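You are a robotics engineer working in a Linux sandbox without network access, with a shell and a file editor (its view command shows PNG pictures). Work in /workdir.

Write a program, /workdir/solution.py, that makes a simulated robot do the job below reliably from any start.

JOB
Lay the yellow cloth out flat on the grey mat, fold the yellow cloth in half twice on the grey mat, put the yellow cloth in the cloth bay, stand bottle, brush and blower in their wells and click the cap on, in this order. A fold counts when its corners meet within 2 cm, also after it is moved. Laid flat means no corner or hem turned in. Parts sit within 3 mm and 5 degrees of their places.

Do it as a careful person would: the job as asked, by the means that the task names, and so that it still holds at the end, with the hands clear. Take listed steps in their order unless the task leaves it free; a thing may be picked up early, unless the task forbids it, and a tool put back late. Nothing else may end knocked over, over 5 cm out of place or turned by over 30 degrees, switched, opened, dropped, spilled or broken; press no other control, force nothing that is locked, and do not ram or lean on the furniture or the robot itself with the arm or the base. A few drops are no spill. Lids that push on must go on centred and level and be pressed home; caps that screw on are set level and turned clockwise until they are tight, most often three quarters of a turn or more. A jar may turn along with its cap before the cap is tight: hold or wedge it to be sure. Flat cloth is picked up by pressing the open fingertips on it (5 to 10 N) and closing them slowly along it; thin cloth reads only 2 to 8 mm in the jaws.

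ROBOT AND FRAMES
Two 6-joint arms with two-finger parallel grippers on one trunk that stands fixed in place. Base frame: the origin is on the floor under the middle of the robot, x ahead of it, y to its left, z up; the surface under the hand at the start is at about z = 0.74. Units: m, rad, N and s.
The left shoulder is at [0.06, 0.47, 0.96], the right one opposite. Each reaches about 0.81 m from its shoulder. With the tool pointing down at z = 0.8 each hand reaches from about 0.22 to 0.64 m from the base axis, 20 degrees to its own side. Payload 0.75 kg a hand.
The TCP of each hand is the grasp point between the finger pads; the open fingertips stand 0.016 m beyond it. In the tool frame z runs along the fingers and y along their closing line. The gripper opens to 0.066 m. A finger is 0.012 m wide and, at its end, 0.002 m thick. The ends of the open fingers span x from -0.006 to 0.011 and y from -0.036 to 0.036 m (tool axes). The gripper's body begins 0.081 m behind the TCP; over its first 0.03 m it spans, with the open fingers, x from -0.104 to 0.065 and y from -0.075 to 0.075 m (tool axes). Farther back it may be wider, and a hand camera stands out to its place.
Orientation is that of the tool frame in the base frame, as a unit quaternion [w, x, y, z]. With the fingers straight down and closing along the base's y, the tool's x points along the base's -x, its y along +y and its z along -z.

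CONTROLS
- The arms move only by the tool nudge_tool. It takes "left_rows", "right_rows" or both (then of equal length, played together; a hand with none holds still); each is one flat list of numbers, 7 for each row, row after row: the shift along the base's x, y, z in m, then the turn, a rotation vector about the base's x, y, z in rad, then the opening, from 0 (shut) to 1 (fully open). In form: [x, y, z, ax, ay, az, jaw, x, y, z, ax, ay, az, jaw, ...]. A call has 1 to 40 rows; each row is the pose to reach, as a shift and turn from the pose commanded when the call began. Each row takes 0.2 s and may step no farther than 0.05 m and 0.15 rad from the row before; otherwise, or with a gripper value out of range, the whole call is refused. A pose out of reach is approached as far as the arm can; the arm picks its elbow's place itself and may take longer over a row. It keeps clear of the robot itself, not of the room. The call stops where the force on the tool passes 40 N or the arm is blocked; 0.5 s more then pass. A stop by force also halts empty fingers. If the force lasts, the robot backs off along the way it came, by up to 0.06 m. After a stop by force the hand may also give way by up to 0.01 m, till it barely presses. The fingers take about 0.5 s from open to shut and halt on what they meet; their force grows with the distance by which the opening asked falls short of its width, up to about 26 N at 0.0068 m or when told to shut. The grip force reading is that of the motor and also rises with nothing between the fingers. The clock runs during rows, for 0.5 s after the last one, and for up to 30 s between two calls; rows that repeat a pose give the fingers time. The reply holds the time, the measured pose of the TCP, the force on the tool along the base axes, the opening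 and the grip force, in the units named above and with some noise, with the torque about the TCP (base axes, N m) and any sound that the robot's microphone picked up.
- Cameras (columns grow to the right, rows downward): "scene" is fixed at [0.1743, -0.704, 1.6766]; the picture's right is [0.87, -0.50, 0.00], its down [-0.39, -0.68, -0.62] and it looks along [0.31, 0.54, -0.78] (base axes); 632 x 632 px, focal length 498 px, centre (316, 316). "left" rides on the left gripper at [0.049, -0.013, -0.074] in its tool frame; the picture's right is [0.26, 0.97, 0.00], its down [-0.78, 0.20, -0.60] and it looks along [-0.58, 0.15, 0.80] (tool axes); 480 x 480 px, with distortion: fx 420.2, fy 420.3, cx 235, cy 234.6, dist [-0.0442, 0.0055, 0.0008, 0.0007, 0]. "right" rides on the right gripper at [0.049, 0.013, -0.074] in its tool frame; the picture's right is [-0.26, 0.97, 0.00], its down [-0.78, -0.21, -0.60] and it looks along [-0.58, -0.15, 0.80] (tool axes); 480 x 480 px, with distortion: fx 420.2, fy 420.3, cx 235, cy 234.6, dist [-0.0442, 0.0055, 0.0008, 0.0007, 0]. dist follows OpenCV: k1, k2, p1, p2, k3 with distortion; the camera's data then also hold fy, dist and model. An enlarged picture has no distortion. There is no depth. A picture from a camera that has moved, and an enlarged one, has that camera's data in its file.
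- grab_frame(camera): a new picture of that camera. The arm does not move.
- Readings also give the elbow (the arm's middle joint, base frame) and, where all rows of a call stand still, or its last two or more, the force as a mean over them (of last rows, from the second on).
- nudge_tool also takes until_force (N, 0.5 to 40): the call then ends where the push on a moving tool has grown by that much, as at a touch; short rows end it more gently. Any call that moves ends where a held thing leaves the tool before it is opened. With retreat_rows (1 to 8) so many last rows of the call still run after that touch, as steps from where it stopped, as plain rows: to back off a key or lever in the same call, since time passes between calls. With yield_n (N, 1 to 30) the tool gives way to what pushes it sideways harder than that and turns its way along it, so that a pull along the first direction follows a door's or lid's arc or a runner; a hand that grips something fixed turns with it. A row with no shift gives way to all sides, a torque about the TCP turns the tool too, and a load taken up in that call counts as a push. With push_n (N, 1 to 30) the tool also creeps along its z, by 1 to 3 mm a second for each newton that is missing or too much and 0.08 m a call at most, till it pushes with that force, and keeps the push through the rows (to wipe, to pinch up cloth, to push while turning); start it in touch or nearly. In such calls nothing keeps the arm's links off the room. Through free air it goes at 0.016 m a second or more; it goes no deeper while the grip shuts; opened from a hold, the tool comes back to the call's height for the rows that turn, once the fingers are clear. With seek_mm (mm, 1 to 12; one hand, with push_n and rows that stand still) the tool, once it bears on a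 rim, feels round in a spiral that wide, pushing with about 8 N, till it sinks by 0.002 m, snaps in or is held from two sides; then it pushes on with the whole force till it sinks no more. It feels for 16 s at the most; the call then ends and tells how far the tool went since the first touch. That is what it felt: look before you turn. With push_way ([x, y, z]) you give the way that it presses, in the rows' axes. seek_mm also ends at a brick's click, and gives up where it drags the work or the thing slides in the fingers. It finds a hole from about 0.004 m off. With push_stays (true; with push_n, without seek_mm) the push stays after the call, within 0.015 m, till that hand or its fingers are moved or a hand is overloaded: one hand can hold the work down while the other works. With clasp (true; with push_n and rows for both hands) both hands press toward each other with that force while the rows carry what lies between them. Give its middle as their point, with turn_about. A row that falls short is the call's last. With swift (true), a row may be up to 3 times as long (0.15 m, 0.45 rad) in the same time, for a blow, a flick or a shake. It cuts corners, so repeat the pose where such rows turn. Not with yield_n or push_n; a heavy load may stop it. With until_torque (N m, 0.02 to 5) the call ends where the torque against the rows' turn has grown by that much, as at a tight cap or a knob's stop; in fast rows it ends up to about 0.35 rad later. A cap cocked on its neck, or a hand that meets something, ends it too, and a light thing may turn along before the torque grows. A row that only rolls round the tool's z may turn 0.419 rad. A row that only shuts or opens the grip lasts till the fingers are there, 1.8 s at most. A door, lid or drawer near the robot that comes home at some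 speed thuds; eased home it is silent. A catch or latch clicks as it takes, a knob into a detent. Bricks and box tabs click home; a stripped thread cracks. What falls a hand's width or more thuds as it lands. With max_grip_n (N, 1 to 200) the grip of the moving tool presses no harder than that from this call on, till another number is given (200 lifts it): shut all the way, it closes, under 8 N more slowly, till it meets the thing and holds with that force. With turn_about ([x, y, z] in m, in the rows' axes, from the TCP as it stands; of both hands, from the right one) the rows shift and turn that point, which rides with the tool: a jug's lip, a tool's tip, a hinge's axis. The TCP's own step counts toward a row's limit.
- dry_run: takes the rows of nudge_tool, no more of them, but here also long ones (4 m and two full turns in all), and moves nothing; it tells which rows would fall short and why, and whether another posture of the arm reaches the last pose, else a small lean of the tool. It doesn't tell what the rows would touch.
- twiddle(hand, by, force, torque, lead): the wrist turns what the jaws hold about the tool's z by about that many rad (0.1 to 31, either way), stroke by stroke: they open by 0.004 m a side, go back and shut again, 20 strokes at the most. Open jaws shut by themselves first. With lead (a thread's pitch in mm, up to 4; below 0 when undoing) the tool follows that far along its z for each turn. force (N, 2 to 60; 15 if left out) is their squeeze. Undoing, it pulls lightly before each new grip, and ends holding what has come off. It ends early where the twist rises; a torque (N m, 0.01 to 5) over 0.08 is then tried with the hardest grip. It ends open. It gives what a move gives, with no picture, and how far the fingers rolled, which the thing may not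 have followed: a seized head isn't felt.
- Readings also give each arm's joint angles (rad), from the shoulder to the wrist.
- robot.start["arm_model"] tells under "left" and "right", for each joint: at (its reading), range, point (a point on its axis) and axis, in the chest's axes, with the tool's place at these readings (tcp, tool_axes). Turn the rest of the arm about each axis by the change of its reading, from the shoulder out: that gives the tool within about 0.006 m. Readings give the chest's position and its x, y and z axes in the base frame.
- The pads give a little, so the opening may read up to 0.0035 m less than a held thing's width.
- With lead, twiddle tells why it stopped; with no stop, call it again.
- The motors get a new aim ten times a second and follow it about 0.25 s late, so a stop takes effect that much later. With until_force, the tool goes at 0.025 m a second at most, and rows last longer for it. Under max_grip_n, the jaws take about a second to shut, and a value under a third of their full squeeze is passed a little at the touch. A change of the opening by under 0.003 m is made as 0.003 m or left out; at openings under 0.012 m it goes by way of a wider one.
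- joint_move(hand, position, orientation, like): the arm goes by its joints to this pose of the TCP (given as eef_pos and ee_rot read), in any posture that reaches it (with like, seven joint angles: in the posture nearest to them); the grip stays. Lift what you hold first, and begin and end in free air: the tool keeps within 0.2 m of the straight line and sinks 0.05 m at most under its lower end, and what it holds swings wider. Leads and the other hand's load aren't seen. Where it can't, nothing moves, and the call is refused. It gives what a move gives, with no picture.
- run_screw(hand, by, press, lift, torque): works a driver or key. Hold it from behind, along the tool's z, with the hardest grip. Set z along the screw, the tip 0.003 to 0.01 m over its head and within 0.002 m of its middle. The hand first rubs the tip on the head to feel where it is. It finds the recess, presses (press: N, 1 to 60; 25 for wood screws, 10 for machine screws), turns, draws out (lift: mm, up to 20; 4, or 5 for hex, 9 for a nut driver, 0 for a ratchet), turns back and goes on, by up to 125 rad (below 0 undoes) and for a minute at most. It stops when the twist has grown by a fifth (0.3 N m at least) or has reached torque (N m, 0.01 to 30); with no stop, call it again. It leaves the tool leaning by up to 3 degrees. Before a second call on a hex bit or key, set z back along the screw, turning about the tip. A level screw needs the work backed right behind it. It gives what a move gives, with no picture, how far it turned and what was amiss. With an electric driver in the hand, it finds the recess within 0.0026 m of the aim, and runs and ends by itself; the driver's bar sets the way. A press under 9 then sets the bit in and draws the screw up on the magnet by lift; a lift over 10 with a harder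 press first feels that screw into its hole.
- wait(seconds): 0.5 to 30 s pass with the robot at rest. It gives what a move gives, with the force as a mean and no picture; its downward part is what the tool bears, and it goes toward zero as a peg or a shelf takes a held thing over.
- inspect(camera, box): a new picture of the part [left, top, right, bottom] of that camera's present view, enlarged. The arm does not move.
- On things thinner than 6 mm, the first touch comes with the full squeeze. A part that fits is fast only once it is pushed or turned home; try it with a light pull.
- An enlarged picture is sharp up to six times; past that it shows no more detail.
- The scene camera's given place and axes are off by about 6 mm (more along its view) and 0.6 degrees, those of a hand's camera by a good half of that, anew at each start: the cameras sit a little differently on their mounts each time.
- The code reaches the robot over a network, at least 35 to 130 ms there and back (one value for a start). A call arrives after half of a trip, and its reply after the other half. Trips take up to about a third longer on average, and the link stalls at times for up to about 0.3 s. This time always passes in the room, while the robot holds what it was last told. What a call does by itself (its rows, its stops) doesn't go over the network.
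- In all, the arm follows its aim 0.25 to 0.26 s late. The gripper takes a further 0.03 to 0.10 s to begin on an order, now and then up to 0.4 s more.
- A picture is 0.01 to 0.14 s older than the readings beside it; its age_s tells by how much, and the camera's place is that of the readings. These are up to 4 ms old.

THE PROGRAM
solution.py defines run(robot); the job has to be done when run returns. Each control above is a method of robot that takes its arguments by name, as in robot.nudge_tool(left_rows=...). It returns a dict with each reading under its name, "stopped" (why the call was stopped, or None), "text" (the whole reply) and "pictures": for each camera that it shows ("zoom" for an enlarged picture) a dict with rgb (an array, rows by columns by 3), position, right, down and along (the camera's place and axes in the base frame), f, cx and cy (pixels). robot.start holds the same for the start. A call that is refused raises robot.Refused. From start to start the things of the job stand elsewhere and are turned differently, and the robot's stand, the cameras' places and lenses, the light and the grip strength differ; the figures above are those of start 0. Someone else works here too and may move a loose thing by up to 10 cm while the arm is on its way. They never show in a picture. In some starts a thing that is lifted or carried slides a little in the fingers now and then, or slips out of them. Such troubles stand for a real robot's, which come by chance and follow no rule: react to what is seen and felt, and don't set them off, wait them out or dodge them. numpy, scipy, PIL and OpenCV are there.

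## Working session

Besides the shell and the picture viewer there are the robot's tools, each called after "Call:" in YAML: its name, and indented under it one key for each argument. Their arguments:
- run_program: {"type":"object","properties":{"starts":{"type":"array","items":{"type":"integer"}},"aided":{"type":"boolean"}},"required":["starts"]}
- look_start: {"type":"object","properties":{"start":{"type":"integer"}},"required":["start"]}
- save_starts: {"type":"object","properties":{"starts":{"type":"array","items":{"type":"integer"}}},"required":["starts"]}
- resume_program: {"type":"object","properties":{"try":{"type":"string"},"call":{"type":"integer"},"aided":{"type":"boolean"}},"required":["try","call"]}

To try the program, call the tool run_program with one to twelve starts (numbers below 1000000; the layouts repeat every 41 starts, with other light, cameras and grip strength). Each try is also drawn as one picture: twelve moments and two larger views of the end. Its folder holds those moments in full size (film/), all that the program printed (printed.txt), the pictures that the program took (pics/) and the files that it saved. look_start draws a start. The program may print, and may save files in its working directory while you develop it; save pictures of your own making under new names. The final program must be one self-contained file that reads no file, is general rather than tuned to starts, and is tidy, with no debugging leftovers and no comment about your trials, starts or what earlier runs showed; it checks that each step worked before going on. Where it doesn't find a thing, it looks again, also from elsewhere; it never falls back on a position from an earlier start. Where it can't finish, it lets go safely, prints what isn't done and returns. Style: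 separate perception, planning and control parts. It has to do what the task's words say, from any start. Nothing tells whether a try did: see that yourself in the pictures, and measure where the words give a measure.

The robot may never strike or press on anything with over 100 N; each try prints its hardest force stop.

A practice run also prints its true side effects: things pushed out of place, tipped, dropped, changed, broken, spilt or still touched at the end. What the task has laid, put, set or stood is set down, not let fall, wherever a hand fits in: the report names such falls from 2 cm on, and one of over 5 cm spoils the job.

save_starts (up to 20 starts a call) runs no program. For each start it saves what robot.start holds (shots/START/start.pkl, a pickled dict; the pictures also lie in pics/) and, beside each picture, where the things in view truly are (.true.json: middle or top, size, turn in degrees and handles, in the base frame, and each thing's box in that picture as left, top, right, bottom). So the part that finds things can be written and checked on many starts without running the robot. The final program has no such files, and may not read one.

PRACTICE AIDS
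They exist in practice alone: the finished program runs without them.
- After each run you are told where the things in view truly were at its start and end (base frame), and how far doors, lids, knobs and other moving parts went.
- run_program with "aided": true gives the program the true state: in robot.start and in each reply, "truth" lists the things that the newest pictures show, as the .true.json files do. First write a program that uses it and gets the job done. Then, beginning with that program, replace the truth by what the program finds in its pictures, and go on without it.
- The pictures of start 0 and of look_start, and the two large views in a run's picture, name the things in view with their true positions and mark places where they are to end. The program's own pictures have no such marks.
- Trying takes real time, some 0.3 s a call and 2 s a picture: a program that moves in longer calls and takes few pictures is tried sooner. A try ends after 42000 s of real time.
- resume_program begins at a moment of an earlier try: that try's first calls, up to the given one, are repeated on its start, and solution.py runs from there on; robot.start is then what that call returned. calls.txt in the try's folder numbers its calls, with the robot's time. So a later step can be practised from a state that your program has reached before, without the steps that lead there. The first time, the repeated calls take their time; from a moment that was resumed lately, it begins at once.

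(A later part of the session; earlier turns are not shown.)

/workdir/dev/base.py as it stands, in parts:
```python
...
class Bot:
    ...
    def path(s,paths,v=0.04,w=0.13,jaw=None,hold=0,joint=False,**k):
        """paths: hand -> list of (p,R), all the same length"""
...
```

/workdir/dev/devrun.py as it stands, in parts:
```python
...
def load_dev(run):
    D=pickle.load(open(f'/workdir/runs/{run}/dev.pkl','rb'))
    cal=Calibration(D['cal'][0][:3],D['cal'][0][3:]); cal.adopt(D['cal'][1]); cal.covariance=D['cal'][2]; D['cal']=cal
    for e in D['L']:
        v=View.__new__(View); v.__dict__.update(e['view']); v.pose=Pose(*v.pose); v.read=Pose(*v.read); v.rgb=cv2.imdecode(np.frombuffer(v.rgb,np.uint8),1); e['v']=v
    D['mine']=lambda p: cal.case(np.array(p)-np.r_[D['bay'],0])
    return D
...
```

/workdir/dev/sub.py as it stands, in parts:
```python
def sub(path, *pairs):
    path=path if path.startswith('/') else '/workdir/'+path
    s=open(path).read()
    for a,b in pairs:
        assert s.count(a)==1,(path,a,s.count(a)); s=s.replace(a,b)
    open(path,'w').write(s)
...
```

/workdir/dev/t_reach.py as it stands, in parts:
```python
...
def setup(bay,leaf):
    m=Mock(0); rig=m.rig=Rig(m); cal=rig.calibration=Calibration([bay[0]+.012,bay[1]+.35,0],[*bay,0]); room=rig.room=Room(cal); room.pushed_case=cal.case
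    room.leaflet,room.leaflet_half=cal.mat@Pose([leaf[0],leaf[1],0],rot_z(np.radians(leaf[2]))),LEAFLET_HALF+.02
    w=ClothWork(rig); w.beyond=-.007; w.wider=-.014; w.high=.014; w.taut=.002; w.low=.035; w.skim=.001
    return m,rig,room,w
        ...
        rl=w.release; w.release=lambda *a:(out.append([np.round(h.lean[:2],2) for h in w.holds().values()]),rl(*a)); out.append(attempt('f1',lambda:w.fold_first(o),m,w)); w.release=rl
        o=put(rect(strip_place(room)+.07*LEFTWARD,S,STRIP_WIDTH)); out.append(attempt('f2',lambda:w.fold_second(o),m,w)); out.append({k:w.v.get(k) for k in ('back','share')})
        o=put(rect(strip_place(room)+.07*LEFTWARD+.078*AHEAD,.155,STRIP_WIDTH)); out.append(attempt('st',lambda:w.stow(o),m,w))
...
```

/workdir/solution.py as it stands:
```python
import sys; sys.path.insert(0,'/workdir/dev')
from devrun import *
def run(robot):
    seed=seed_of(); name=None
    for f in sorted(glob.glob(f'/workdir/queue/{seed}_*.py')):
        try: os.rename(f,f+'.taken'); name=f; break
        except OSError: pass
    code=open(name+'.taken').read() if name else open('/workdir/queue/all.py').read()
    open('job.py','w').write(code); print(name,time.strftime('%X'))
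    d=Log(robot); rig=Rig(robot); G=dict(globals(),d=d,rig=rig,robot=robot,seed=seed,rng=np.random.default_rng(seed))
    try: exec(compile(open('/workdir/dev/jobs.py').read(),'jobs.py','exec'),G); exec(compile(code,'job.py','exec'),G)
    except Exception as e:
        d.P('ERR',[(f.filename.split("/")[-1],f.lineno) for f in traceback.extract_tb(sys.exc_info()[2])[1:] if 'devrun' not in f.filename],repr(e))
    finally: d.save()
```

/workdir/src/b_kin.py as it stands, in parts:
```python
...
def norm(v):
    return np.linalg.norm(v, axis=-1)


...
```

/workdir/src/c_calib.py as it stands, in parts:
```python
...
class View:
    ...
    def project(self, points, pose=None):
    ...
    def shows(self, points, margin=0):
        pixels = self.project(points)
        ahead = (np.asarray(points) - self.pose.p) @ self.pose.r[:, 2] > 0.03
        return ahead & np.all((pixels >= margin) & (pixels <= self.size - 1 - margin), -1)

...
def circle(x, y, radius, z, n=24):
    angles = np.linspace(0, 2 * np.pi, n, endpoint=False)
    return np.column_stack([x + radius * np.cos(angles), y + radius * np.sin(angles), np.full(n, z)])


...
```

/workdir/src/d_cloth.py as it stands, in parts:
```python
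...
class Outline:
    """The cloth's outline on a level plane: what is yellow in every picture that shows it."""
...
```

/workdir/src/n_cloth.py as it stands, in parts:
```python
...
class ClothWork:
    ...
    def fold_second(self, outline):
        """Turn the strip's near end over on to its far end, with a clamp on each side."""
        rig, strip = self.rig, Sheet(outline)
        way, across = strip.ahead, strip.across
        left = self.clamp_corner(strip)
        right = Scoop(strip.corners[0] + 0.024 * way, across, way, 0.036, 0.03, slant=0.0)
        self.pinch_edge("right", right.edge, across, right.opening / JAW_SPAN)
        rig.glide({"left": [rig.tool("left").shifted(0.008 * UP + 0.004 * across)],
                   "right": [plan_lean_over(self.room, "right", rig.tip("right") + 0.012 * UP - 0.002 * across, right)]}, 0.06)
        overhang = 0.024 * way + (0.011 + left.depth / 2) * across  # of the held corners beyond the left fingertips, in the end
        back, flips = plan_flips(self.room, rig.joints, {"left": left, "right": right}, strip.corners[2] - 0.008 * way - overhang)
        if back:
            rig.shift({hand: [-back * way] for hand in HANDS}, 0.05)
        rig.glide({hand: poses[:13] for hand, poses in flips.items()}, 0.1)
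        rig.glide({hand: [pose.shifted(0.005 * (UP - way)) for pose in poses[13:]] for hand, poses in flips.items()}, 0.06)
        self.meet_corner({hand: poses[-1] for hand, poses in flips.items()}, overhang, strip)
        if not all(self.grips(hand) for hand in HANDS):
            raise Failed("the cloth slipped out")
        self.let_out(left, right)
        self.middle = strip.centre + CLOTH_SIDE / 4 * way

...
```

```bash
cd /workdir; cat src/l_plan_cloth.py
```

```text
# ======================================================================================================
# Planning: holding and laying the cloth
# ======================================================================================================
LEANS = np.array([LEVEL] + [size * heading(k * np.pi / 6) for size in np.arange(0.08, 1.15, 0.08) for k in range(12)])


class Hold:
    """Where the fingertips are, the bearing that the hand faces, and the level vector that its fingers lean to."""

    def __init__(self, tip, facing, lean=LEVEL):
        self.tip, self.facing, self.lean = np.asarray(tip, float), facing, lean
        turn = rot_exp(np.cross(lean, UP)) @ tool_turn(facing)
        self.pose = Pose(self.tip - turn @ TIP, turn)

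    @staticmethod
    def of(hand, pose):
        level = at_height(pose.r[:, 2], 0)
        lean = unit(level) * np.arctan2(norm(level), -pose.r[2, 2])
        home = bearing(pose.p - SHOULDER[hand])
        facing = bearing(-rot_exp(np.cross(UP, lean)) @ pose.r[:, 0])
        return Hold(pose(TIP), home + wrap(facing - home), lean)

    def at(self, tip, lean=None):
        return Hold(tip, self.facing, self.lean if lean is None else lean)

    def towards(self, other, t):
        return Hold(*(a + t * (b - a) for a, b in zip((self.tip, self.facing, self.lean), (other.tip, other.facing, other.lean))))


def plan_pinch(room, hand, point, facing, slop=0.0, turn=0.0, joints=None, both_ways=True):
    """A hold with both fingertips level at the point, and its cost; None if there is none.

    The hand faces `facing` or its opposite within `slop`, and must be able to turn by `turn` afterwards."""
    home, options = bearing(point - SHOULDER[hand]), []
    for flip in (0, np.pi) if both_ways else (0,):
        for off in 0.15 * np.arange(-int(slop / 0.15), int(slop / 0.15) + 1):
            roll = wrap(facing + flip + off - home)
            twist = 0.12 * (abs(roll) + abs(roll + turn)) + 2 * max(0, abs(roll) - 2.2, abs(roll + turn) - 2.2)
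            options += [(2 * abs(off) + abs(tilt) + twist, home + roll, tilt) for tilt in np.arange(-0.6, 0.85, 0.1)]
    for cost, facing, tilt in sorted(options):
        hold = Hold(point, facing, tilt * heading(facing))
        if all(room.admits(hand, pose, 0.045, 0.008, joints) is not None for pose in (hold.pose, hover_over(hold))):
            return hold, cost
    return None


def hover_over(hold):
    return hold.pose.shifted(-0.05 * hold.pose.r[:, 2])


def plan_tip_pinch(room, hand, tip, turn=0.0, joints=None):
    """Pinch a tip from its two sides: a ridge that runs out to a corner does not curl it."""
    return plan_pinch(room, hand, tip.point - tip.depth * tip.out, bearing(tip.out), 0.95, turn, joints)


def plan_fold_pinches(room, points, turn, flips=(0, np.pi)):
    """Holds at two points that close across the line between them, leaned apart as far as the arms need."""
    inward = {hand: SIDE[hand] * unit(points["left"] - points["right"]) for hand in HANDS}
    options = {hand: [] for hand in HANDS}
    for hand, point in points.items():
        home = bearing(point - SHOULDER[hand])
        for roll in (wrap(bearing(inward[hand]) + flip - home) for flip in flips):
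            twist = 0.12 * (abs(roll) + abs(roll + turn)) + 2 * max(0, abs(roll) - 2.4, abs(roll + turn) - 2.2)
            for lean in np.arange(-0.2, 0.95, 0.1):
                hold = Hold(point, home + roll, lean * inward[hand])
                ends = [room.admits(hand, pose, 0.04, 0.008) for pose in (hold.pose, hover_over(hold))]
                if all(q is not None for q in ends):
                    options[hand].append((twist + (2 if hand == "left" else 1) * (abs(lean) + lean ** 2), hold, ends[0]))
    for left, right in sorted(product(*options.values()), key=lambda pair: pair[0][0] + pair[1][0]):
        if room.arms_apart({"left": left[2], "right": right[2]}) >= ARM_GAP + 0.015:
            return {"left": left[1], "right": right[1]}
    raise Failed("the cloth is out of reach")


def clear_hold(room, hand, hold, last=LEVEL, joints=None):
    """The hold, leaned no more than reach and clearance need; with the added lean and the joint readings."""
    for extra in LEANS[np.argsort(norm(LEANS) + 0.5 * norm(LEANS - last))]:
        leaned = hold.at(hold.tip, hold.lean + extra)
        q = room.admits(hand, leaned.pose, 0.022, 0.008, joints)
        if q is not None:
            return leaned, extra, q
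    raise Failed(f"the {hand} hand cannot hold the cloth there")


def blend(first, last, t):
    """Holds on the way between two stages; two hands swing round their middle."""
    holds = {hand: first[hand].towards(hold, t) for hand, hold in last.items()}
    if len(holds) == 1:
        return holds
    a, b, now = (at_height(stage["left"].tip - stage["right"].tip, 0) for stage in (first, last, holds))
    line = heading(bearing(a) + t * wrap(bearing(b) - bearing(a))) * ((1 - t) * norm(a) + t * norm(b))
    return {hand: hold.at(hold.tip - SIDE[hand] * (line - now) / 2) for hand, hold in holds.items()}


def plan_carry(room, joints, stages):
    """Poses that take the hands from their joint readings through stages of holds."""
    last = {hand: Hold.of(hand, room.calibration.arm[hand].tool(joints[hand])) for hand in stages[0]}
    poses, extras = {hand: [] for hand in last}, {hand: LEVEL for hand in last}
    for stage in stages:
        steps = 1 + int(max(max(norm(hold.tip - last[hand].tip) / 0.04, abs(hold.facing - last[hand].facing) / 0.25)
                            for hand, hold in stage.items()))
        for t in np.arange(1, steps + 1) / steps:
            holds = blend(last, stage, t)
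            middle = np.mean([hold.tip for hold in holds.values()], 0)
            for apart in np.arange(0, 0.9, 0.12):
                found = {hand: clear_hold(room, hand, hold.at(hold.tip, hold.lean + apart * unit(at_height(middle - hold.tip, 0))),
                                          extras[hand], joints if len(holds) == 1 else None) for hand, hold in holds.items()}
                if len(holds) == 1 or room.arms_apart({hand: found[hand][2] for hand in HANDS}) >= ARM_GAP:
                    break
            for hand, (hold, extras[hand], _) in found.items():
                poses[hand].append(hold.pose)
        last = stage
    return poses


def lay_stages(ends, way, length, travel, trail, fullness=1.6):
    """Stages that lay cloth, hanging `length` below the fingertips, along `way` and keep it taut meanwhile.

    Towards the end the fingers lean back at the cloth by `trail`."""
    angles = np.linspace(0, np.pi / 2, 9)
    curve = [(0.0, 1 + 0.03 / length)] + [(0.06 + 0.94 * np.sin(a) ** (2 / fullness), abs(np.cos(a)) ** (2 / fullness)) for a in angles]
    return [{hand: end.at(end.tip - travel * (1 - along) * way + high * length * UP, end.lean - trail * max(0, 1 - high) * way)
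             for hand, end in ends.items()} for along, high in curve]


def can_hold(room, holds):
    try:
        return all(clear_hold(room, hand, hold) for hand, hold in holds.items())
    except Failed:
        return False


def edge_turn(tips):
    """The turn that brings the edge between the hands' tips across the robot."""
    return wrap(np.pi / 2 - bearing(tips["left"].point - tips["right"].point))


def freshness(tip, worn, turned=False):
    """Corners that were just held are pleated, or folded if the cloth was turned over, and better left to hang."""
    return 1.0 if all(norm(tip.point - point) > 0.06 for point in worn) else 0.3 if turned else 0.75 if tip.square else 0.45


def edge_candidates(outline, worn, turned):
    """Pairs of tips, each with how likely they end one edge of the cloth and are good to hold."""
    pairs = []
    for a, b in permutations(outline.tips, 2):
        edge, span = outline.between(a, b), norm(b.point - a.point)
        if (0.23 if outline.area < 0.45 * CLOTH_SIDE ** 2 else 0.17) < span < 0.345 and len(edge) * outline.CELL < 1.5 * span:
            bulge = np.abs((edge - a.point) @ np.cross(unit(b.point - a.point), UP)).max()
            ends = np.prod([tip.score * (1 + 0.3 * tip.square) * freshness(tip, worn, turned) for tip in (a, b)])
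            pairs.append((ends * np.clip((span - 0.05) / 0.24, 0, 1) * np.exp(-(bulge / 0.055) ** 2), a, b))
    return [pair for pair in pairs if pair[0] > 0.07]


def first_corner(room, outline, worn):
    """The hand and the tip to draw a heap out by. Of an untouched heap, the tip that sticks out most at its near side."""
    options = []
    for tip, hand in product(outline.tips, HANDS):
        plan = plan_tip_pinch(room, hand, tip)
        if plan and worn:
            options.append((tip.score * freshness(tip, worn) * np.exp(-0.3 * plan[1]) * (1.3 if hand == "right" else 1), hand, tip))
        elif plan:
            sticks_out = (tip.point - outline.centre) @ heading(2.8)
            options.append((np.sqrt(tip.score) * np.exp(sticks_out / 0.04) * (1.3 if hand == "left" else 1), hand, tip))
    if not options:
        raise Failed("no corner of the cloth is in reach")
    return max(options, key=lambda option: option[0])[1:]


def second_corner(room, outline, held, joints, hung):
    """The tip for the left hand, while the right holds cloth that trails from it; or None.

    The end of the near hem is preferred. Once the cloth has hung, its farthest point is a corner for certain."""
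    held, options = at_height(held, TABLE), []
    farthest = outline.tip_near(outline.points[norm(outline.points - held).argmax()])
    for tip in outline.tips + [farthest] if hung else [outline.tip_towards(heading(2.65))]:
        apart = norm(tip.point - held)
        plan = apart > 0.13 and plan_tip_pinch(room, "left", tip, 0.0, joints)
        if plan:
            worth = np.sqrt(tip.score) * np.exp(-(max(0, apart - 0.27) / 0.06) ** 2) * np.interp((tip.point - held)[0], [0.04, 0.12], [1, 0.35])
            options.append(((max(worth, 0.55) if tip is farthest or not hung else worth) * np.exp(-0.3 * plan[1]), tip))
    return max((option for option in options if option[0] > 0.03), key=lambda option: option[0], default=(0, None))[1]


def apex_candidates(outline, ends):
    """With two opposite corners lying at `ends`: each of them with the point that lies farthest off their line."""
    offsets = (outline.points - ends[0]) @ np.cross(unit(ends[1] - ends[0]), UP)
    ends = [outline.tip_near(end) for end in ends]
    apexes = [outline.tip_near(outline.points[k]) for k in (offsets.argmin(), offsets.argmax()) if abs(offsets[k]) > 0.06]
    return [(abs(offsets[apex.index]) * (0.5 + apex.score) * (0.5 + end.score), apex, end)
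            for apex in apexes for end in ends if 0.15 < norm(apex.point - end.point) < 0.345]


def leads_ahead(left, right, centre):
    """Whether the edge between two points is the cloth's far one, once it is turned across the robot."""
    return np.cross(left - right, centre - right)[2] > 0


def choose_pair(room, candidates, centre):
    """The best of the pairs of tips that the hands can take, by hand; or None. A near edge gives the longer lays."""
    best = (0.0, None)
    for quality, a, b in sorted(candidates, key=lambda pair: -pair[0]):
        for tips in ({"left": a, "right": b}, {"left": b, "right": a}):
            turn = edge_turn(tips)
            worth = quality * (0.62 if leads_ahead(tips["left"].point, tips["right"].point, centre) else 1)
            if abs(turn) < 2.0 and worth > best[0]:
                plans = [plan_tip_pinch(room, hand, tip, turn) for hand, tip in tips.items()]
                if None not in plans and room.arms_apart({hand: room.calibration.arm[hand].joints(plan[0].pose)
                                                          for hand, plan in zip(tips, plans)}) > ARM_GAP:
                    value = worth * np.exp(-0.12 * (abs(turn) + plans[0][1] + plans[1][1]))
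                    best = max(best, (value, tips), key=lambda option: option[0])
    return best[1]


def side_candidates(outline, square, worn, turned):
    """The ends of each side of a cloth that lies about square, with how good they are to hold."""
    tips = [outline.tip_near(outline.points[norm(outline.points - corner).argmin()]) for corner in square.corners]
    worth = [np.exp(-norm(tip.point - corner) / 0.035) * freshness(tip, worn, turned) for tip, corner in zip(tips, square.corners)]
    return [(worth[k - 1] * worth[k], tips[k - 1], tips[k]) for k in range(4)]


def plan_stroke(room, hand, start, end, leaning=LEVEL):
    """Holds for the shut fingertips at both ends of a stroke, leaned about as asked; or None."""
    home = bearing(start - SHOULDER[hand])
    facing = home + wrap(bearing(end - start) + np.pi / 2 - home, np.pi)
    for lean in leaning + LEANS[norm(LEANS + leaning) < 0.9]:
        first, last = Hold(start, facing, lean), Hold(end, facing, lean)
        if all(room.admits(hand, pose, 0.0, 0.005) is not None for hold in (last, first) for pose in (hold.pose, hover_over(hold))):
            return first, last
    return None


def plan_pin(room, hand, points, leaning):
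    """A hold for the shut fingertips to keep the cloth down with, at the first of the points in reach; or None."""
    strokes = (plan_stroke(room, hand, point, point + 1e-4 * LEFTWARD, leaning) for point in points)
    return next((stroke[0] for stroke in strokes if stroke), None)


def stroke_start(outline, square, corner):
    """Where a fingertip has a firm hold on the cloth beside a corner."""
    return outline.points[norm(outline.points - square.corners[corner]).argmin()] - 0.028 * square.outward(16 * corner)


def plan_drag(room, outline, square, middle):
    """Strokes beside the two leading corners that draw the cloth ahead or back, until it lies squared up at `middle`."""
    mat, way, strokes = room.calibration.mat, np.sign((middle - square.pose.p)[0]), {}
    for hand, corner in zip(HANDS, (2, 1) if way > 0 else (3, 0)):
        start = stroke_start(outline, square, corner)
        end = middle + mat.r @ ([way * CLOTH_SIDE / 2, -SIDE[hand] * (CLOTH_SIDE / 2 + 0.001), 0] + square.pose.r.T @ (start - square.corners[corner]))
        options = (plan_stroke(room, hand, start - inset * AHEAD, end - inset * AHEAD) for inset in way * np.arange(0, 0.06, 0.006))
        strokes[hand] = next((stroke for stroke in options if stroke), None)
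    if None in strokes.values():
        raise Failed("the cloth's corners are out of reach")
    return strokes


def plan_unskew(room, outline, square, skew):
    """Strokes that draw two opposite corners apart, so far as to take this much skew out of the cloth."""
    length, strokes = CLOTH_SIDE * abs(skew) / np.sqrt(8), {}
    for hand, corner in zip(HANDS, (3, 1) if skew > 0 else (2, 0)):
        start, out = stroke_start(outline, square, corner), square.outward(16 * corner)
        options = (plan_stroke(room, hand, start - inset * AHEAD, start + length * out - inset * AHEAD) for inset in np.arange(0, 0.08, 0.008))
        strokes[hand] = next((stroke for stroke in options if stroke), None)
    if None in strokes.values():
        raise Failed("the cloth's corners are out of reach")
    return strokes


class Clamp:
    """A hand that comes from the side, for a grip on the cloth's two faces.

    The fingers lean by `lean` to the bearing `azimuth`; with `roll` at a quarter turn, one is over the other."""

    def __init__(self, tip, azimuth, lean, roll):
        self.tip, self.azimuth, self.lean, self.roll = tip, azimuth, lean, roll
        self.pose = Hold(tip, azimuth + roll, lean * heading(azimuth)).pose

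    @staticmethod
    def of(hand, pose):
        hold = Hold.of(hand, pose)
        return Clamp(hold.tip, bearing(hold.lean), norm(hold.lean), wrap(hold.facing - bearing(hold.lean)))


class Scoop:
    """The way of a clamp's lower fingertip in under an edge, near the end of a strip that runs along `way`."""

    def __init__(self, edge, inward, way, opening, depth, lean=0.8, slant=0.15):
        self.edge, self.inward, self.way, self.opening, self.depth = edge, inward, way, opening, depth
        self.lean, self.slant, self.along = lean, slant, np.cos(slant) * inward - np.sin(slant) * way

    def pose(self, depth, height):
        """With the lower fingertip so far inside the edge, and so high over the table."""
        upper = np.cos(self.lean) * self.along + np.sin(self.lean) * UP
        tip = at_height(self.edge + depth * self.inward, TABLE + height) + (self.opening / 2 + 0.002) * upper
        return Clamp(tip, bearing(self.along), self.lean, np.sign(np.cross(self.inward, self.way)[2]) * np.pi / 2).pose

    @property
    def hover(self):
        return self.pose(-0.025, 0.035)


def plan_scoop(room, hand, *place):
    """The scoop with the first lean and slant that the arm can make."""
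    for slant, lean in product((0.15, 0.0, 0.3, -0.15, -0.3), (0.8, 0.7)):
        scoop = Scoop(*place, lean, slant)
        if all(room.admits(hand, pose, scoop.opening, 0.0) is not None
               for pose in (scoop.pose(-0.016, 0.003), scoop.pose(scoop.depth, 0.003), scoop.hover)):
            return scoop
    raise Failed("the cloth's edge is out of reach")


def plan_lean_over(room, hand, tip, scoop):
    """The pose of a clamp like that of a scoop, with its fingertips at a point; leaned as far as the arm can."""
    for lean, slant in product((0.8, 0.7, 0.6), (0.0, 0.15, -0.15, 0.3, -0.3)):
        pose = Clamp(tip, bearing(np.cos(slant) * scoop.inward - np.sin(slant) * scoop.way), lean,
                     np.sign(np.cross(scoop.inward, scoop.way)[2]) * np.pi / 2).pose
        if room.admits(hand, pose, 0.004, 0.0) is not None:
            return pose
    raise Failed("the cloth's edge is out of reach")


def flip_poses(first, last, count=16):
    """Poses on a high arc from one clamp to another, rolling over on the way."""
    poses = []
    for t in np.arange(1, count + 1) / count:
        cosine, sine = np.cos(np.pi * t), abs(np.sin(np.pi * t))
        along, high = 0.5 - 0.5 * np.sign(cosine) * abs(cosine) ** 1.54, sine ** 1.54
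        rolled = 0.5 + 0.5 * np.sign(2 * t - 1) * abs(2 * t - 1) ** 1.3
        poses.append(Clamp(first.tip + along * (last.tip - first.tip) + (0.5 * high * norm(last.tip - first.tip) + 0.006 * sine) * UP,
                           first.azimuth + along * wrap(last.azimuth - first.azimuth),
                           first.lean + t * (last.lean - first.lean) + 0.3 * high, first.roll + rolled * (last.roll - first.roll)).pose)
    return poses


def plan_flip(room, hand, q, tip, scoop):
    """Poses that take a clamp from the joint readings q to `tip` and turn it over, as fully as the arm can; or None."""
    arm = room.calibration.arm[hand]
    first = Clamp.of(hand, arm.tool(q))
    options = product(np.arange(-0.1, 0.75, 0.1), (0.75, 0.85, 0.95, 1.05), np.arange(0, 0.75, 0.1))
    for slant, lean, short in sorted(options, key=lambda how: abs(how[0] - scoop.slant) + 0.5 * abs(how[1] - 0.85) + 0.8 * how[2]):
        last = Clamp(tip, bearing(np.cos(slant) * scoop.inward + np.sin(slant) * scoop.way), lean,
                     first.roll + np.sign(first.roll) * (np.pi - short))
        end = arm.joints(last.pose)
        if end is None or abs(end[5]) > 2.85 or arm.joints(last.pose.shifted(0.015 * unit(at_height(tip - SHOULDER[hand], 0)))) is None:
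            continue
        if room.clearance(hand, end, 0.02) > 0.003:
            poses = flip_poses(first, last)
            path = straight_path(arm, q, poses)
            if path is not None and min(room.clearance(hand, step, 0.003) for step in path[::2]) > 0:
                return poses
    return None


def plan_flips(room, joints, scoops, goal):
    """Poses that turn both clamps over, the left one to a goal; and how far the strip must first be drawn back for that."""
    arms, way, across = room.calibration.arm, scoops["right"].way, scoops["right"].inward
    tools = {hand: arms[hand].tool(joints[hand]) for hand in HANDS}
    line = tools["right"](TIP) - tools["left"](TIP)
    tips = {"left": at_height(goal, TABLE + 0.014),
            "right": at_height(goal + (line @ across + 0.002) * across - (line @ way) * way, TABLE + 0.022)}
    for back in np.arange(0, 0.04, 0.012):
        starts = {hand: arms[hand].joints(tools[hand].shifted(-back * way), joints[hand]) for hand in HANDS}
        flips = {hand: q is not None and plan_flip(room, hand, q, tips[hand] - back * way, scoops[hand]) for hand, q in starts.items()}
        if all(flips.values()):
            return back, flips
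    raise Failed("the strip's far end is out of reach")


def plan_edge_pinch(room, hand, edge, inward, opening):
    """A hold with one fingertip on the table before a thick edge, and the other on top of the cloth."""
    home = bearing(edge - SHOULDER[hand])
    facing = home + wrap(bearing(inward) + np.pi / 2 - home, np.pi)
    for tilt in sorted(np.arange(-0.5, 0.7, 0.1), key=abs):
        hold = Hold(edge + (opening / 2 - 0.008) * inward + 0.003 * UP, facing, (0.02 + 0.006 / opening) * inward + tilt * heading(facing))
        if all(room.admits(hand, pose, opening, 0.005) is not None for pose in (hold.pose.shifted(0.03 * inward), hover_over(hold), hold.pose)):
            return hold
    raise Failed("the cloth's edge is out of reach")


def room_ahead(room, ys, gap):
    """How far ahead cloth may come at these places across the robot, with a gap to the leaflet."""
    normal, foot = room.leaflet.r[:, 0], room.leaflet.p
    return min(foot[0] - (gap + (y - foot[1]) * normal[1]) / normal[0] for y in ys)


def cloth_place(room, way):
    """The farthest (way 1) or nearest (-1) place for the flat cloth's middle: on the mat, and where both hands reach."""
    mat = room.calibration.mat
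    y = mat.p[1] + np.clip(0.3 * (-0.055 - mat.p[1]), -0.022, 0.022)
    reached = SHOULDER["left"][0] + np.sqrt(0.69 ** 2 - (SHOULDER["left"][1] - y - CLOTH_SIDE / 2 + 0.02) ** 2) + 0.03
    far = min(mat.p[0] + 0.03, max(mat.p[0] - 0.022, reached - CLOTH_SIDE / 2),
              room_ahead(room, y + CLOTH_SIDE / 2 * np.array([1, -1]), 0.018) - CLOTH_SIDE / 2)
    return np.array([max(far, mat.p[0] - 0.029) if way > 0 else mat.p[0] - 0.034, y, TABLE])


def lay_places(room, way):
    """Where the middle between the hands may end a lay along `way`, with the length of their way there; the best first."""
    mat = room.calibration.mat
    if way[0] < 0:
        y, x = cloth_place(room, -1)[1], max(mat.p[0] - 0.185, 0.258)
        return [(np.array([x, y, 0]), min(0.34, room_ahead(room, (y - 0.15, y + 0.15), 0.01) - x))]
    y = np.clip(-0.04, mat.p[1] - 0.03, mat.p[1] + 0.045)
    return [(np.array([x, y, 0]), x - 0.262) for x in min(0.605, room_ahead(room, (y - 0.15, y + 0.15), 0.04)) - np.arange(0, 0.08, 0.015)]


def draw_goal(room, square, way, length):
    """Where to draw the cloth to; for a draw of this length back towards the robot it may leave the mat."""
    goal = cloth_place(room, way)
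    if way < 0:
        goal[0] = max(min(goal[0], square.pose.p[0] - length), goal[0] - 0.028, 0.392)
    return goal


def strip_place(room):
    """Where the middle of the first fold is to lie, for the strip to be on the mat and both its ends in reach."""
    mat = room.calibration.mat
    y = min(-0.125, mat.p[1] + 0.048)
    x = min(0.44, room_ahead(room, (y, y + CLOTH_SIDE / 2), 0.035) - CLOTH_SIDE / 2)
    return np.array([max(x, mat.p[0] - 0.04, 0.405), y, TABLE])


def stow_stages(room, hold):
    """Stages that draw the folded cloth, closed corner first, over the case's wall and turn it square in the bay.

    Its closed edges meet the wall at a slant and ride up on it, and its open edges trail."""
    case = room.case
    start, passed = case.inv()(hold.tip), (max(room.leaflet.p[1] - LEAFLET_HALF, case.p[1] + BAY_HALF), hold.tip[1] + 0.1)
    far = np.clip(room_ahead(room, passed, 0.125) - case.p[0], 0.02, 0.055)
    way = [(0.45 * start[0] + 0.55 * far, 0.7 * start[1] + 0.042, -0.015, 1.3, 0.8), (far, 0.37 * start[1] + 0.088, -0.005, 1.7, 0.8),
           (far, 0.14, 0.012, 1.6, 0.75), (0.5 * far + 0.025, 0.06, 0.012, 1.5, 0.7), (0.012, 0.001, 0.008, 1.0, 0.6), (-0.051, -0.052, -0.012, 0.8, 0.4)]
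    yaw, roll = bearing(case.r[:, 0]), hold.facing - bearing(hold.lean)
    return [{"right": Hold(case([x, y, CASE_TOP + z]), yaw + azimuth + roll, lean * heading(yaw + azimuth))} for x, y, z, azimuth, lean in way]
```

```bash
cd /workdir; python - <<'E'
import sys; sys.path.insert(0,'dev')
from sub import *
sub('src/n_cloth.py',("overhang = 0.024 * way + (0.011 + left.depth / 2) * across","overhang = 0.025 * way + (0.01 + left.depth / 2) * across"))
sub('dev/t_reach.py',("w.beyond=-.007; w.wider=-.014; w.high=.014; w.taut=.002; w.low=.035; w.skim=.001","w.v={}"),("; out.append({k:w.v.get(k) for k in ('back','share')})",""))
E
timeout 500 python dev/t_reach.py 0135 12; cat dev/devrun.py
```

```text
(0.473, -0.47) (0.17, 0.01, 6) [0.451 0.462 0.445] flip 20/0.7 [0.602 0.068] **lay: the corner is no longer there @['<lambda>', 'spread_once', 'pinch_tips']** draw+ 13/0.3 un 11/0.2 un 13/0.2 [array([-0.01, -0.44]), array([0.13, 0.52])] f1 23/0.7 f2 53/0.8 st 29/0.5 back 25/0.4
(0.473, -0.47) (0.2, 0.11, -19) [0.451 0.456 0.445] flip 20/0.7 [0.576 0.068] lay 23/0.6 draw+ 13/0.2 un 13/0.2 un 13/0.2 [array([-0.02, -0.34]), array([0.28, 0.28])] f1 23/0.7 f2 53/0.9 st 29/0.5 back 25/0.4
(0.423, -0.42) (0.17, 0.01, 6) [0.401 0.413 0.405] flip 21/0.7 [0.554 0.103] lay 22/0.5 draw+ 16/0.1 un 11/0.1 un 13/0.2 [array([-0.01, -0.28]), array([0.09, 0.5 ])] f1 28/0.9 f2 54/0.8 st 29/0.5 back 24/0.4
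(0.423, -0.42) (0.2, 0.11, -19) [0.401 0.406 0.405] flip 20/0.9 [0.521 0.103] lay 23/0.7 draw+ 16/0.2 un 12/0.2 un 13/0.2 [array([-0.  , -0.29]), array([0.41, 0.2 ])] f1 28/0.9 f2 54/0.8 st 29/0.5 back 24/0.4
(0.473, -0.52) (0.17, 0.01, 6) [0.451 0.462 0.445] flip 22/0.6 [0.602 0.018] lay 25/0.7 draw+ 12/0.4 un 13/0.2 un 14/0.3 **f1: the cloth is no longer there @['attempt', '<lambda>', 'fold_first']** f2 54/1.0 st 30/0.6 back 24/0.4
(0.473, -0.52) (0.2, 0.11, -19) [0.451 0.456 0.445] flip 21/0.7 [0.576 0.018] lay 23/0.7 draw+ 13/0.4 un 13/0.2 un 14/0.3 **f1: the cloth is no longer there @['attempt', '<lambda>', 'fold_first']** f2 54/0.8 st 30/0.5 back 24/0.3
(0.473, -0.37) (0.17, 0.01, 6) [0.451 0.465 0.445] flip 20/0.6 [0.609 0.103] lay 23/0.7 draw+ 16/0.2 un 13/0.2 un 13/0.2 [array([ 0.  , -0.46]), array([0.14, 0.53])] f1 27/0.8 f2 53/0.8 st 29/0.4 back 23/0.4
(0.473, -0.37) (0.2, 0.11, -19) [0.451 0.456 0.445] flip 20/0.6 [0.553 0.103] lay 22/0.6 draw+ 16/0.2 un 13/0.2 un 13/0.2 [array([ 0.  , -0.46]), array([0.08, 0.59])] f1 28/0.8 f2 53/0.8 st 29/0.4 back 23/0.6
"""logging harness around src"""
import sys,time,traceback; sys.path.insert(0,'/workdir/dev')
from exp import *
import lib
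class Log:
    def __init__(s,robot):
        s.robot=robot; s.truth={}; s.L=[]; s.t0=time.time(); s.f=open('log.txt','w'); s.g=open('trace.txt','w'); s.clock=0; s.n=0; s.stage='start'; s.rig=None; s.events=[]; s.calls=[dict(k={},r={a:b for a,b in robot.start.items() if a.startswith(('left','right','clock'))})]
        s.note(robot.start)
        for n in ('nudge_tool','wait','grab_frame','inspect','joint_move')[:4+hasattr(robot,'joint_move')]:
            def wrapf(f):
                def g(**k):
                    r=f(**k); s.n+=1; s.note(r); s.trace(k,r); return r
                return g
            setattr(robot,n,wrapf(getattr(robot,n)))
        look=Rig.look
        def look2(rig,cam,box=None):
            v=look(rig,cam,box); s.L.append(dict(v=v,stage=s.stage,n=s.n,clock=s.clock,truth=dict(s.truth))); return v
        Rig.look=look2
    def note(s,r):
        s.clock=r.get('clock',s.clock)
        for t in r.get('truth') or []: s.truth[t['name']]=t
        if r.get('stopped'): s.p('STOP',r['stopped'])
        for k in r:
            if 'sound' in k or 'hear' in k: s.p('SOUND',k,r[k])
        if any(x in r.get('text','') for x in ('click','thud','sound','heard')): s.p('TEXT',[l for l in r['text'].split('\n') if any(x in l for x in ('click','thud','sound','heard'))],[k for k in r if not k.startswith(('left','right'))])
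    def trace(s,k,r):
        if 'left_wrist_force' in r: s.calls.append(dict(n=s.n,k=k,r={a:b for a,b in r.items() if a.startswith(('left','right','clock','stopped'))}))
        if 'left_wrist_force' in r: print(s.n,'%.1f'%s.clock,{a:(len(b)//7 if a.endswith('rows') else b) for a,b in k.items()},*[(h[0],r3(r[h+'_eef_pos']),[round(x) for x in r[h+'_wrist_force']],r[h+'_opening']) for h in HANDS],r.get('stopped') or '',file=s.g,flush=True)
    def p(s,*a): print('[%d %.0f]'%(s.n,s.clock),' '.join(map(str,a)).replace('np.float64','').replace('np.True_','True').replace('np.False_','False'),file=s.f,flush=True)
    def P(s,*a): s.p(*a); print('[%.0f]'%s.clock,*a)
    def mine(s,p): return s.rig.calibration.case(np.array(p)-np.r_[s.bay,0])
    def cloth(s):
        t=s.truth['yellow cloth']; return s.mine(t['own_corners']),t['lies_open']
    def wrap(s,cls,name,after=None,before=None):
        f=getattr(cls,name)
        def g(self,*a,**k):
            if before: before(self,*a,**k)
            try: r=f(self,*a,**k)
            except Exception as e: s.p(name,'raised',repr(e)); raise
            if after: after(self,r,*a,**k)
            return r
        setattr(cls,name,g)
    def zoom(s,c,r=.3):
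        v=s.scene; px=v.project(c); h=min(r*v.focal[0]/norm(c-v.pose.p),315); px=np.clip(px,h,631-h)
        return s.rig.look('scene',[px[0]-h,px[1]-h,px[0]+h,px[1]+h])
    def save(s):
        out=[]
        for e in s.L:
            d=e['v'].__dict__.copy(); d['pose']=(d['pose'].p,d['pose'].r); d['read']=(d['read'].p,d['read'].r); d['rgb']=cv2.imencode('.png',d['rgb'])[1].tobytes()
            out.append({**{k:v for k,v in e.items() if k!='v'},'view':d})
        pickle.dump(s.calls,open('calls.pkl','wb'))
        if s.rig is None or s.rig.room is None: return
        cal=s.rig.calibration; lf=s.rig.room.leaflet
        pickle.dump(dict(L=out,cal=(cal.rough,cal.errors,cal.covariance),bay=getattr(s,'bay',None),events=s.events,leaflet=(lf.p,lf.r)),open('dev.pkl','wb'))
        print('real',round(time.time()-s.t0))
def load_dev(run):
    D=pickle.load(open(f'/workdir/runs/{run}/dev.pkl','rb'))
    cal=Calibration(D['cal'][0][:3],D['cal'][0][3:]); cal.adopt(D['cal'][1]); cal.covariance=D['cal'][2]; D['cal']=cal
    for e in D['L']:
        v=View.__new__(View); v.__dict__.update(e['view']); v.pose=Pose(*v.pose); v.read=Pose(*v.read); v.rgb=cv2.imdecode(np.frombuffer(v.rgb,np.uint8),1); e['v']=v
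    D['mine']=lambda p: cal.case(np.array(p)-np.r_[D['bay'],0])
    return D
def dev_start(d,rig,parts=True):
    d.rig=rig; d.bay=np.array(d.truth['cloth bay']['top'][:2]); d.views=views=survey(rig); cal=rig.calibration
    d.scene=[v for v in views if v.camera=='scene'][0]; lf=rig.room.leaflet
    d.p('doubt',[round(cal.doubt(h,cal.mat([0,.1*-SIDE[h],.78]))*1000,1) for h in HANDS],len(views),len(cal.sightings),'leaflet',r3(cal.mat.inv()(lf.p)),round(np.degrees(bearing(lf.r[:,0]))))
    if parts: true_parts(d)
def true_shape(C):
    """side lengths, skew in degrees, heights"""
    K=C[np.argsort([bearing(c-C.mean(0)) for c in C])]; D=norm((K[:2]-K[2:])[:,:2])
    return 'sides',r3(norm((K-np.roll(K,-1,0))[:,:2])),'skew %.1f'%np.degrees((D[0]-D[1])/CLOTH_SIDE/2**.5),'z',r3(K[:,2]-TABLE),'at',r3(C.mean(0)[:2])
def watch_cloth(d):
    def state(): C,o=d.cloth(); return r3(C),o
    def held(w): 
        C=d.cloth()[0]; return {h[0]:(int(norm(C-w.rig.tip(h)).argmin()),r3(norm(C-w.rig.tip(h)).min()),r3(w.rig.tip(h)),w.rig.opening[h]) for h in w.held}
    d.held=held
    def after_outline(w,o,*a,**k):
        C,op=d.cloth(); d.events.append(dict(kind='outline',stage=d.stage,n=d.n,points=o.points,known=o.known,centre=o.centre,area=o.area,C=C,open=op,tips=[(t.index,t.point,t.out,t.angles) for t in o.tips]))
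        if d.stage=='spread' and o.area>.7*CLOTH_SIDE**2: d.p('outline area %.2f'%(o.area/CLOTH_SIDE**2),'open',op,*true_shape(C))
        else: d.p('outline area %.2f'%(o.area/CLOTH_SIDE**2),state(),[(round(t.score,2),int(norm(C-t.point).argmin()),r3(norm((C-t.point)[:,:2]).min())) for t in o.tips if t.score>.2])
        if d.stage!='spread':
            sh=Sheet(o); d.p('   sheet',r3(sh.sides),'ragged',r3(sh.ragged),'blunt',r3(sh.blunt))
    d.wrap(ClothWork,'outline',after_outline)
    d.wrap(Square,'faults',lambda q,r,a:d.p('   square support %.2f skew %.1f'%(q.support,np.degrees(q.skew)),'corners',r3(q.lack[::16]),'faults',{int(k):r3(q.lack[k]) for k in r}))
    d.wrap(ClothWork,'pinch',lambda w,r,*a,**k:d.p('pinched',held(w),state()),lambda w,holds,jaws,*a,**k:d.p('pinch',{h[0]:(r3(x.tip),round(x.facing,2),round(norm(x.lean),2),jaws[h]) for h,x in holds.items()}))
    d.wrap(ClothWork,'carry',lambda w,r,*a,**k:d.p('carried',held(w),state()))
    d.wrap(ClothWork,'stretch',lambda w,r,*a,**k:d.p('stretched',r3(r),held(w)))
    d.wrap(ClothWork,'release',lambda w,r,*a,**k:d.p('released',state()))
    def laid(w,r,*a,**k): d.p('ACT spread_once',{a:round(float(b),3) for a,b in getattr(w,'v',{}).items() if np.ndim(b)==0}); w.v={}
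    d.wrap(ClothWork,'spread_once',laid)
    d.wrap(ClothWork,'draw',lambda w,r,o,q,m:d.p('ACT draw',r3((m-q.pose.p)[:2])))
    d.wrap(ClothWork,'unskew',lambda w,r,o,q,s:d.p('ACT unskew %.1f'%np.degrees(s)))
    d.wrap(ClothWork,'stroke',None,lambda w,S:d.p('stroke',{h[0]:(r3(a.tip[:2]),r3(b.tip[:2]),round(norm(a.lean),2)) for h,(a,b) in S.items()}))
    d.wrap(ClothWork,'pinch_edge',lambda w,r,*a,**k:d.p('pinched',held(w),state()),lambda w,*a:d.p('pinch edge',state()))
    d.wrap(ClothWork,'scoop',lambda w,r,h,s,k:(d.p('scooped',h,r3(w.rig.tip(h)),w.rig.opening[h],state()),w.rig.look(h)))
    def hang(rig,r,*a,**k):
        if d.work.held: d.p('hang',held(d.work),state()); d.zoom(np.mean([rig.tip(h) for h in d.work.held],0)-.1*UP,.27)
    d.wrap(Rig,'wait',hang)
def misses(C):
    D=norm(C[:,None]-C[None]); return r3(D[np.triu_indices(4,1)])

def dev_resume(d,rig,run):
    """take the calibration of an earlier try"""
    d.rig=rig
    if isinstance(run,int): cal=load_cal(run); d.bay=cal.bay; pic=pickle.load(open(f'/workdir/dev/cal_{run}.pkl','rb'))[4]; lf=None
    else: D=load_dev(run); cal=D['cal']; d.bay=D['bay']; lf=Pose(*D['leaflet'])
    rig.calibration=cal; rig.room=Room(cal)
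    for h in HANDS:
        if d.robot.start[h+'_grasp_force']>5: rig.jaw[h]=0.
    if lf is not None: rig.room.leaflet,rig.room.leaflet_half=lf,LEAFLET_HALF+.02
    d.scene=rig.look('scene'); true_parts(d)
    if not isinstance(run,int): cal.grey=mat_grey([e['v'] for e in D['L'] if e['stage']=='start'][:12],cal)
def watch_parts(d):
    def true(n):
        t=d.truth.get(FULL[n]); 
        return (d.mine(t['centre']),round(t['tilt'],1)) if t else (np.zeros(3),None)
    def err(part): c,tilt=true(part.name); return 'err',(np.round((part.middle-c)*1e4)/10).tolist(),'tilt',tilt,'seen',round(np.degrees(np.arccos(np.clip(part.axis[2],-1,1))),1)
    d.perr=err
    def case_err(w):
        t=d.truth['cloth bay']; c=d.mine(t['top']); return r3((w.room.case.p-c)[:2]),r3((c-w.calibration.case.p)[:2])
    d.wrap(PartWork,'examine',lambda w,r,n:d.p('examined',n,r3(w.calibration.case.inv()(r.middle)[:2]),*err(r)))
    d.wrap(PartWork,'search',lambda w,r,n:d.P('searched',n,*err(r)))
    d.wrap(PartWork,'pick',lambda w,r,g:d.p('picked',g.part.name,'pitch',g.pitch,'opening',w.rig.opening['right'],w.rig.reply['right_grasp_force'],'held',r3(w.held.p)))
    d.wrap(PartWork,'look_in_hand',lambda w,r,p,lifted=True:d.p('in hand' if lifted else 'gripped','case',case_err(w),(np.round(w.held.p*1e4)/10).tolist(),*err(Part(p.name,w.rig.tool('right')@w.held))))
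    d.wrap(PartWork,'let_go',lambda w,r,g:d.p('let go',g.part.name,r3(w.calibration.case.inv()(w.room.parts[g.part.name].pose.p))))
    d.wrap(PartWork,'sits',lambda w,r,n,*a:d.P('sits',n,r,'true',(np.round((true(n)[0]-seat_of(w.room,n).middle)*1e4)/10).tolist(),true(n)[1]))
    d.wrap(PartWork,'find_case',lambda w,r:d.p('case',case_err(w)))
    d.wrap(PartWork,'press_cap'); d.wrap(PartWork,'sink'); d.wrap(PartWork,'set_aside')
```

```bash
cd /workdir; grep -H "overlap" runs/05[5-9]_*/log.txt runs/06[0-2]_*/log.txt | sed 's/runs.//; s/.log.txt//' | awk '{printf "%s %s %s %s | ", $1,$2,$4,$5} NR%5==0{print ""}'; echo; cat dev/mock.py | head -70
```

```text
062_start102:[162 272] 0.73 252 | 062_start111:[180 304] 0.62 237 | 062_start119:[154 266] 0.57 249 | 062_start121:[191 305] 0.67 246 | 062_start83:[174 266] 0.80 232 | 
062_start84:[242 320] 1.00 145 | 062_start85:[168 265] 0.99 174 | 062_start88:[179 255] 0.61 227 | 062_start91:[212 314] 1.00 113 | 062_start92:[421 646] 0.95 148 | 

"""kinematic stand-in for the robot: python mock.py START [file]"""
import sys,os,runpy; from copy import deepcopy; sys.path.insert(0,'/workdir/dev')
from lib import *
class Mock:
    class Refused(Exception): pass
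    def __init__(s,seed):
        s.start=pickle.load(open(f'/workdir/shots/{seed}/start.pkl','rb')); V,s.T=shot(seed)
        s.start['truth']=list(s.T.values()); s.r={k:v for k,v in s.start.items() if k!='pictures'}
        s.q=rd_joints(s.start); s.held={}; s.t=0; s.n=0
        for h in HANDS: s.r[h+'_opening']=.066
    def reply(s,pics=None):
        r=dict(s.r); r['clock']=s.t; r['stopped']=None; r['pictures']=pics or {}; r['truth']=deepcopy(list(s.T.values())); s.n+=1
        for h in HANDS:
            q=s.q[h]*[SIDE[h],1,1,SIDE[h],1,SIDE[h]]; r[h+'_joint angles']=list(np.insert(q,2,0))
        return r
    def nudge_tool(s,**k):
        n=0
        for h in HANDS:
            if h+'_rows' not in k: continue
            rows=np.array(k[h+'_rows']).reshape(-1,7); assert 1<=len(rows)<=40; assert n in (0,len(rows)); n=len(rows)
            P0=forward(h,s.q[h]); last=P0
            for row in rows:
                P=Pose(P0.p+row[:3],rot_exp(row[3:6])@P0.r); g=last.gap(P); assert g[0]<=.0505 and g[1]<=.151,('row too long',g); last=P
                q=inverse(h,P,s.q[h])
                if q is not None: s.q[h]=q
                else: print('mock: out of reach',h,P.p)
            C=s.T['yellow cloth']['own_corners']; tip=forward(h,s.q[h])(TIP)
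            if rows[-1,6]<.02 and h not in s.held: s.held[h]=int(norm(np.array(C)-tip).argmin())
            if rows[-1,6]>.1: s.held.pop(h,None)
            if h in s.held: C[s.held[h]]=list(tip)
            s.r[h+'_opening']=max(.066*rows[-1,6],.003)
        s.t+=n*.2+.5
        return s.reply()
    def wait(s,seconds): s.t+=seconds; return s.reply()
    def grab_frame(s,camera):
        p=dict(s.start['pictures'][camera]); 
        if camera!='scene':
            P=forward(camera,s.q[camera])@CAMERA_MOUNT[camera]; p.update(position=P.p,right=P.r[:,0],down=P.r[:,1],along=P.r[:,2],rgb=p['rgb']*0+90)
            v=View(camera,p,s.q,None)
            if getattr(s,"rig",None): v.pose=s.rig.calibration.camera_pose(v)
            img=np.ascontiguousarray(p['rgb']); C=np.array(s.poly if getattr(s,'poly',None) is not None else s.T['yellow cloth']['own_corners']); C=at_height(C,TABLE); C=C[np.argsort([bearing(c-C.mean(0)) for c in C])]
            pts=np.vstack([np.linspace(a,b,12) for a,b in zip(C,np.roll(C,-1,0))]); fill(img,v.project(pts),(200,170,30)); p['rgb']=img
        return s.reply({camera:p})
    def inspect(s,camera,box): return Mock.grab_frame(s,camera)
if __name__=='__main__':
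    import traceback
    for seed in sys.argv[1].split(','):
        d=f'/tmp/mock_start{seed}'; os.makedirs(d,exist_ok=True); os.chdir(d); m=Mock(int(seed)); os.environ['MOCK']='1'
        print('== start',seed)
        try: runpy.run_path(sys.argv[2] if len(sys.argv)>2 else '/workdir/solution.py')['run'](m)
        except Exception: print([(f.filename.split("/")[-1],f.lineno) for f in traceback.extract_tb(sys.exc_info()[2])[1:]],repr(sys.exc_info()[1]))
        print('sim',round(m.t),'calls',m.n)
```

```bash
cd /workdir/dev; cat > t_ov.py <<'E'
from devrun import *
out=[]
for run in sys.argv[1:]:
    D=load_dev(run); cal=D['cal']; L=[e for e in D['L'] if e['stage']=='f1'][:2]
    ev=[e for e in D['events'] if e['kind']=='outline' and e['n']<L[0]['n']][-1]
    o=Outline([e['v'] for e in L],cal,TABLE+.004); dist=norm(o.points[:,None]-ev['points']).min(1)
    row=[]
    for e in L:
        im=e['v'].rgb.copy(); 
        for P,c in ((ev['points'],(0,0,255)),(o.points[o.known&(dist<.008)],(0,255,0)),(o.points[o.known&(dist>=.008)],(255,0,0))):
            for p in e['v'].project(P[e['v'].shows(P,2)]): cv2.circle(im,tuple(int(x) for x in p),2,c,-1)
        row.append(im)
    out.append(np.vstack(row)); print(run,np.mean(dist[o.known]<.008))
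cv2.imwrite('/tmp/a.png',cv2.resize(np.hstack(out),None,fx=.8,fy=.8)[...,::-1])
E
python t_ov.py 062_start119 062_start88 062_start111
```

```text
062_start119 0.5662650602409639
062_start88 0.6123348017621145
062_start111 0.6160337552742616
```

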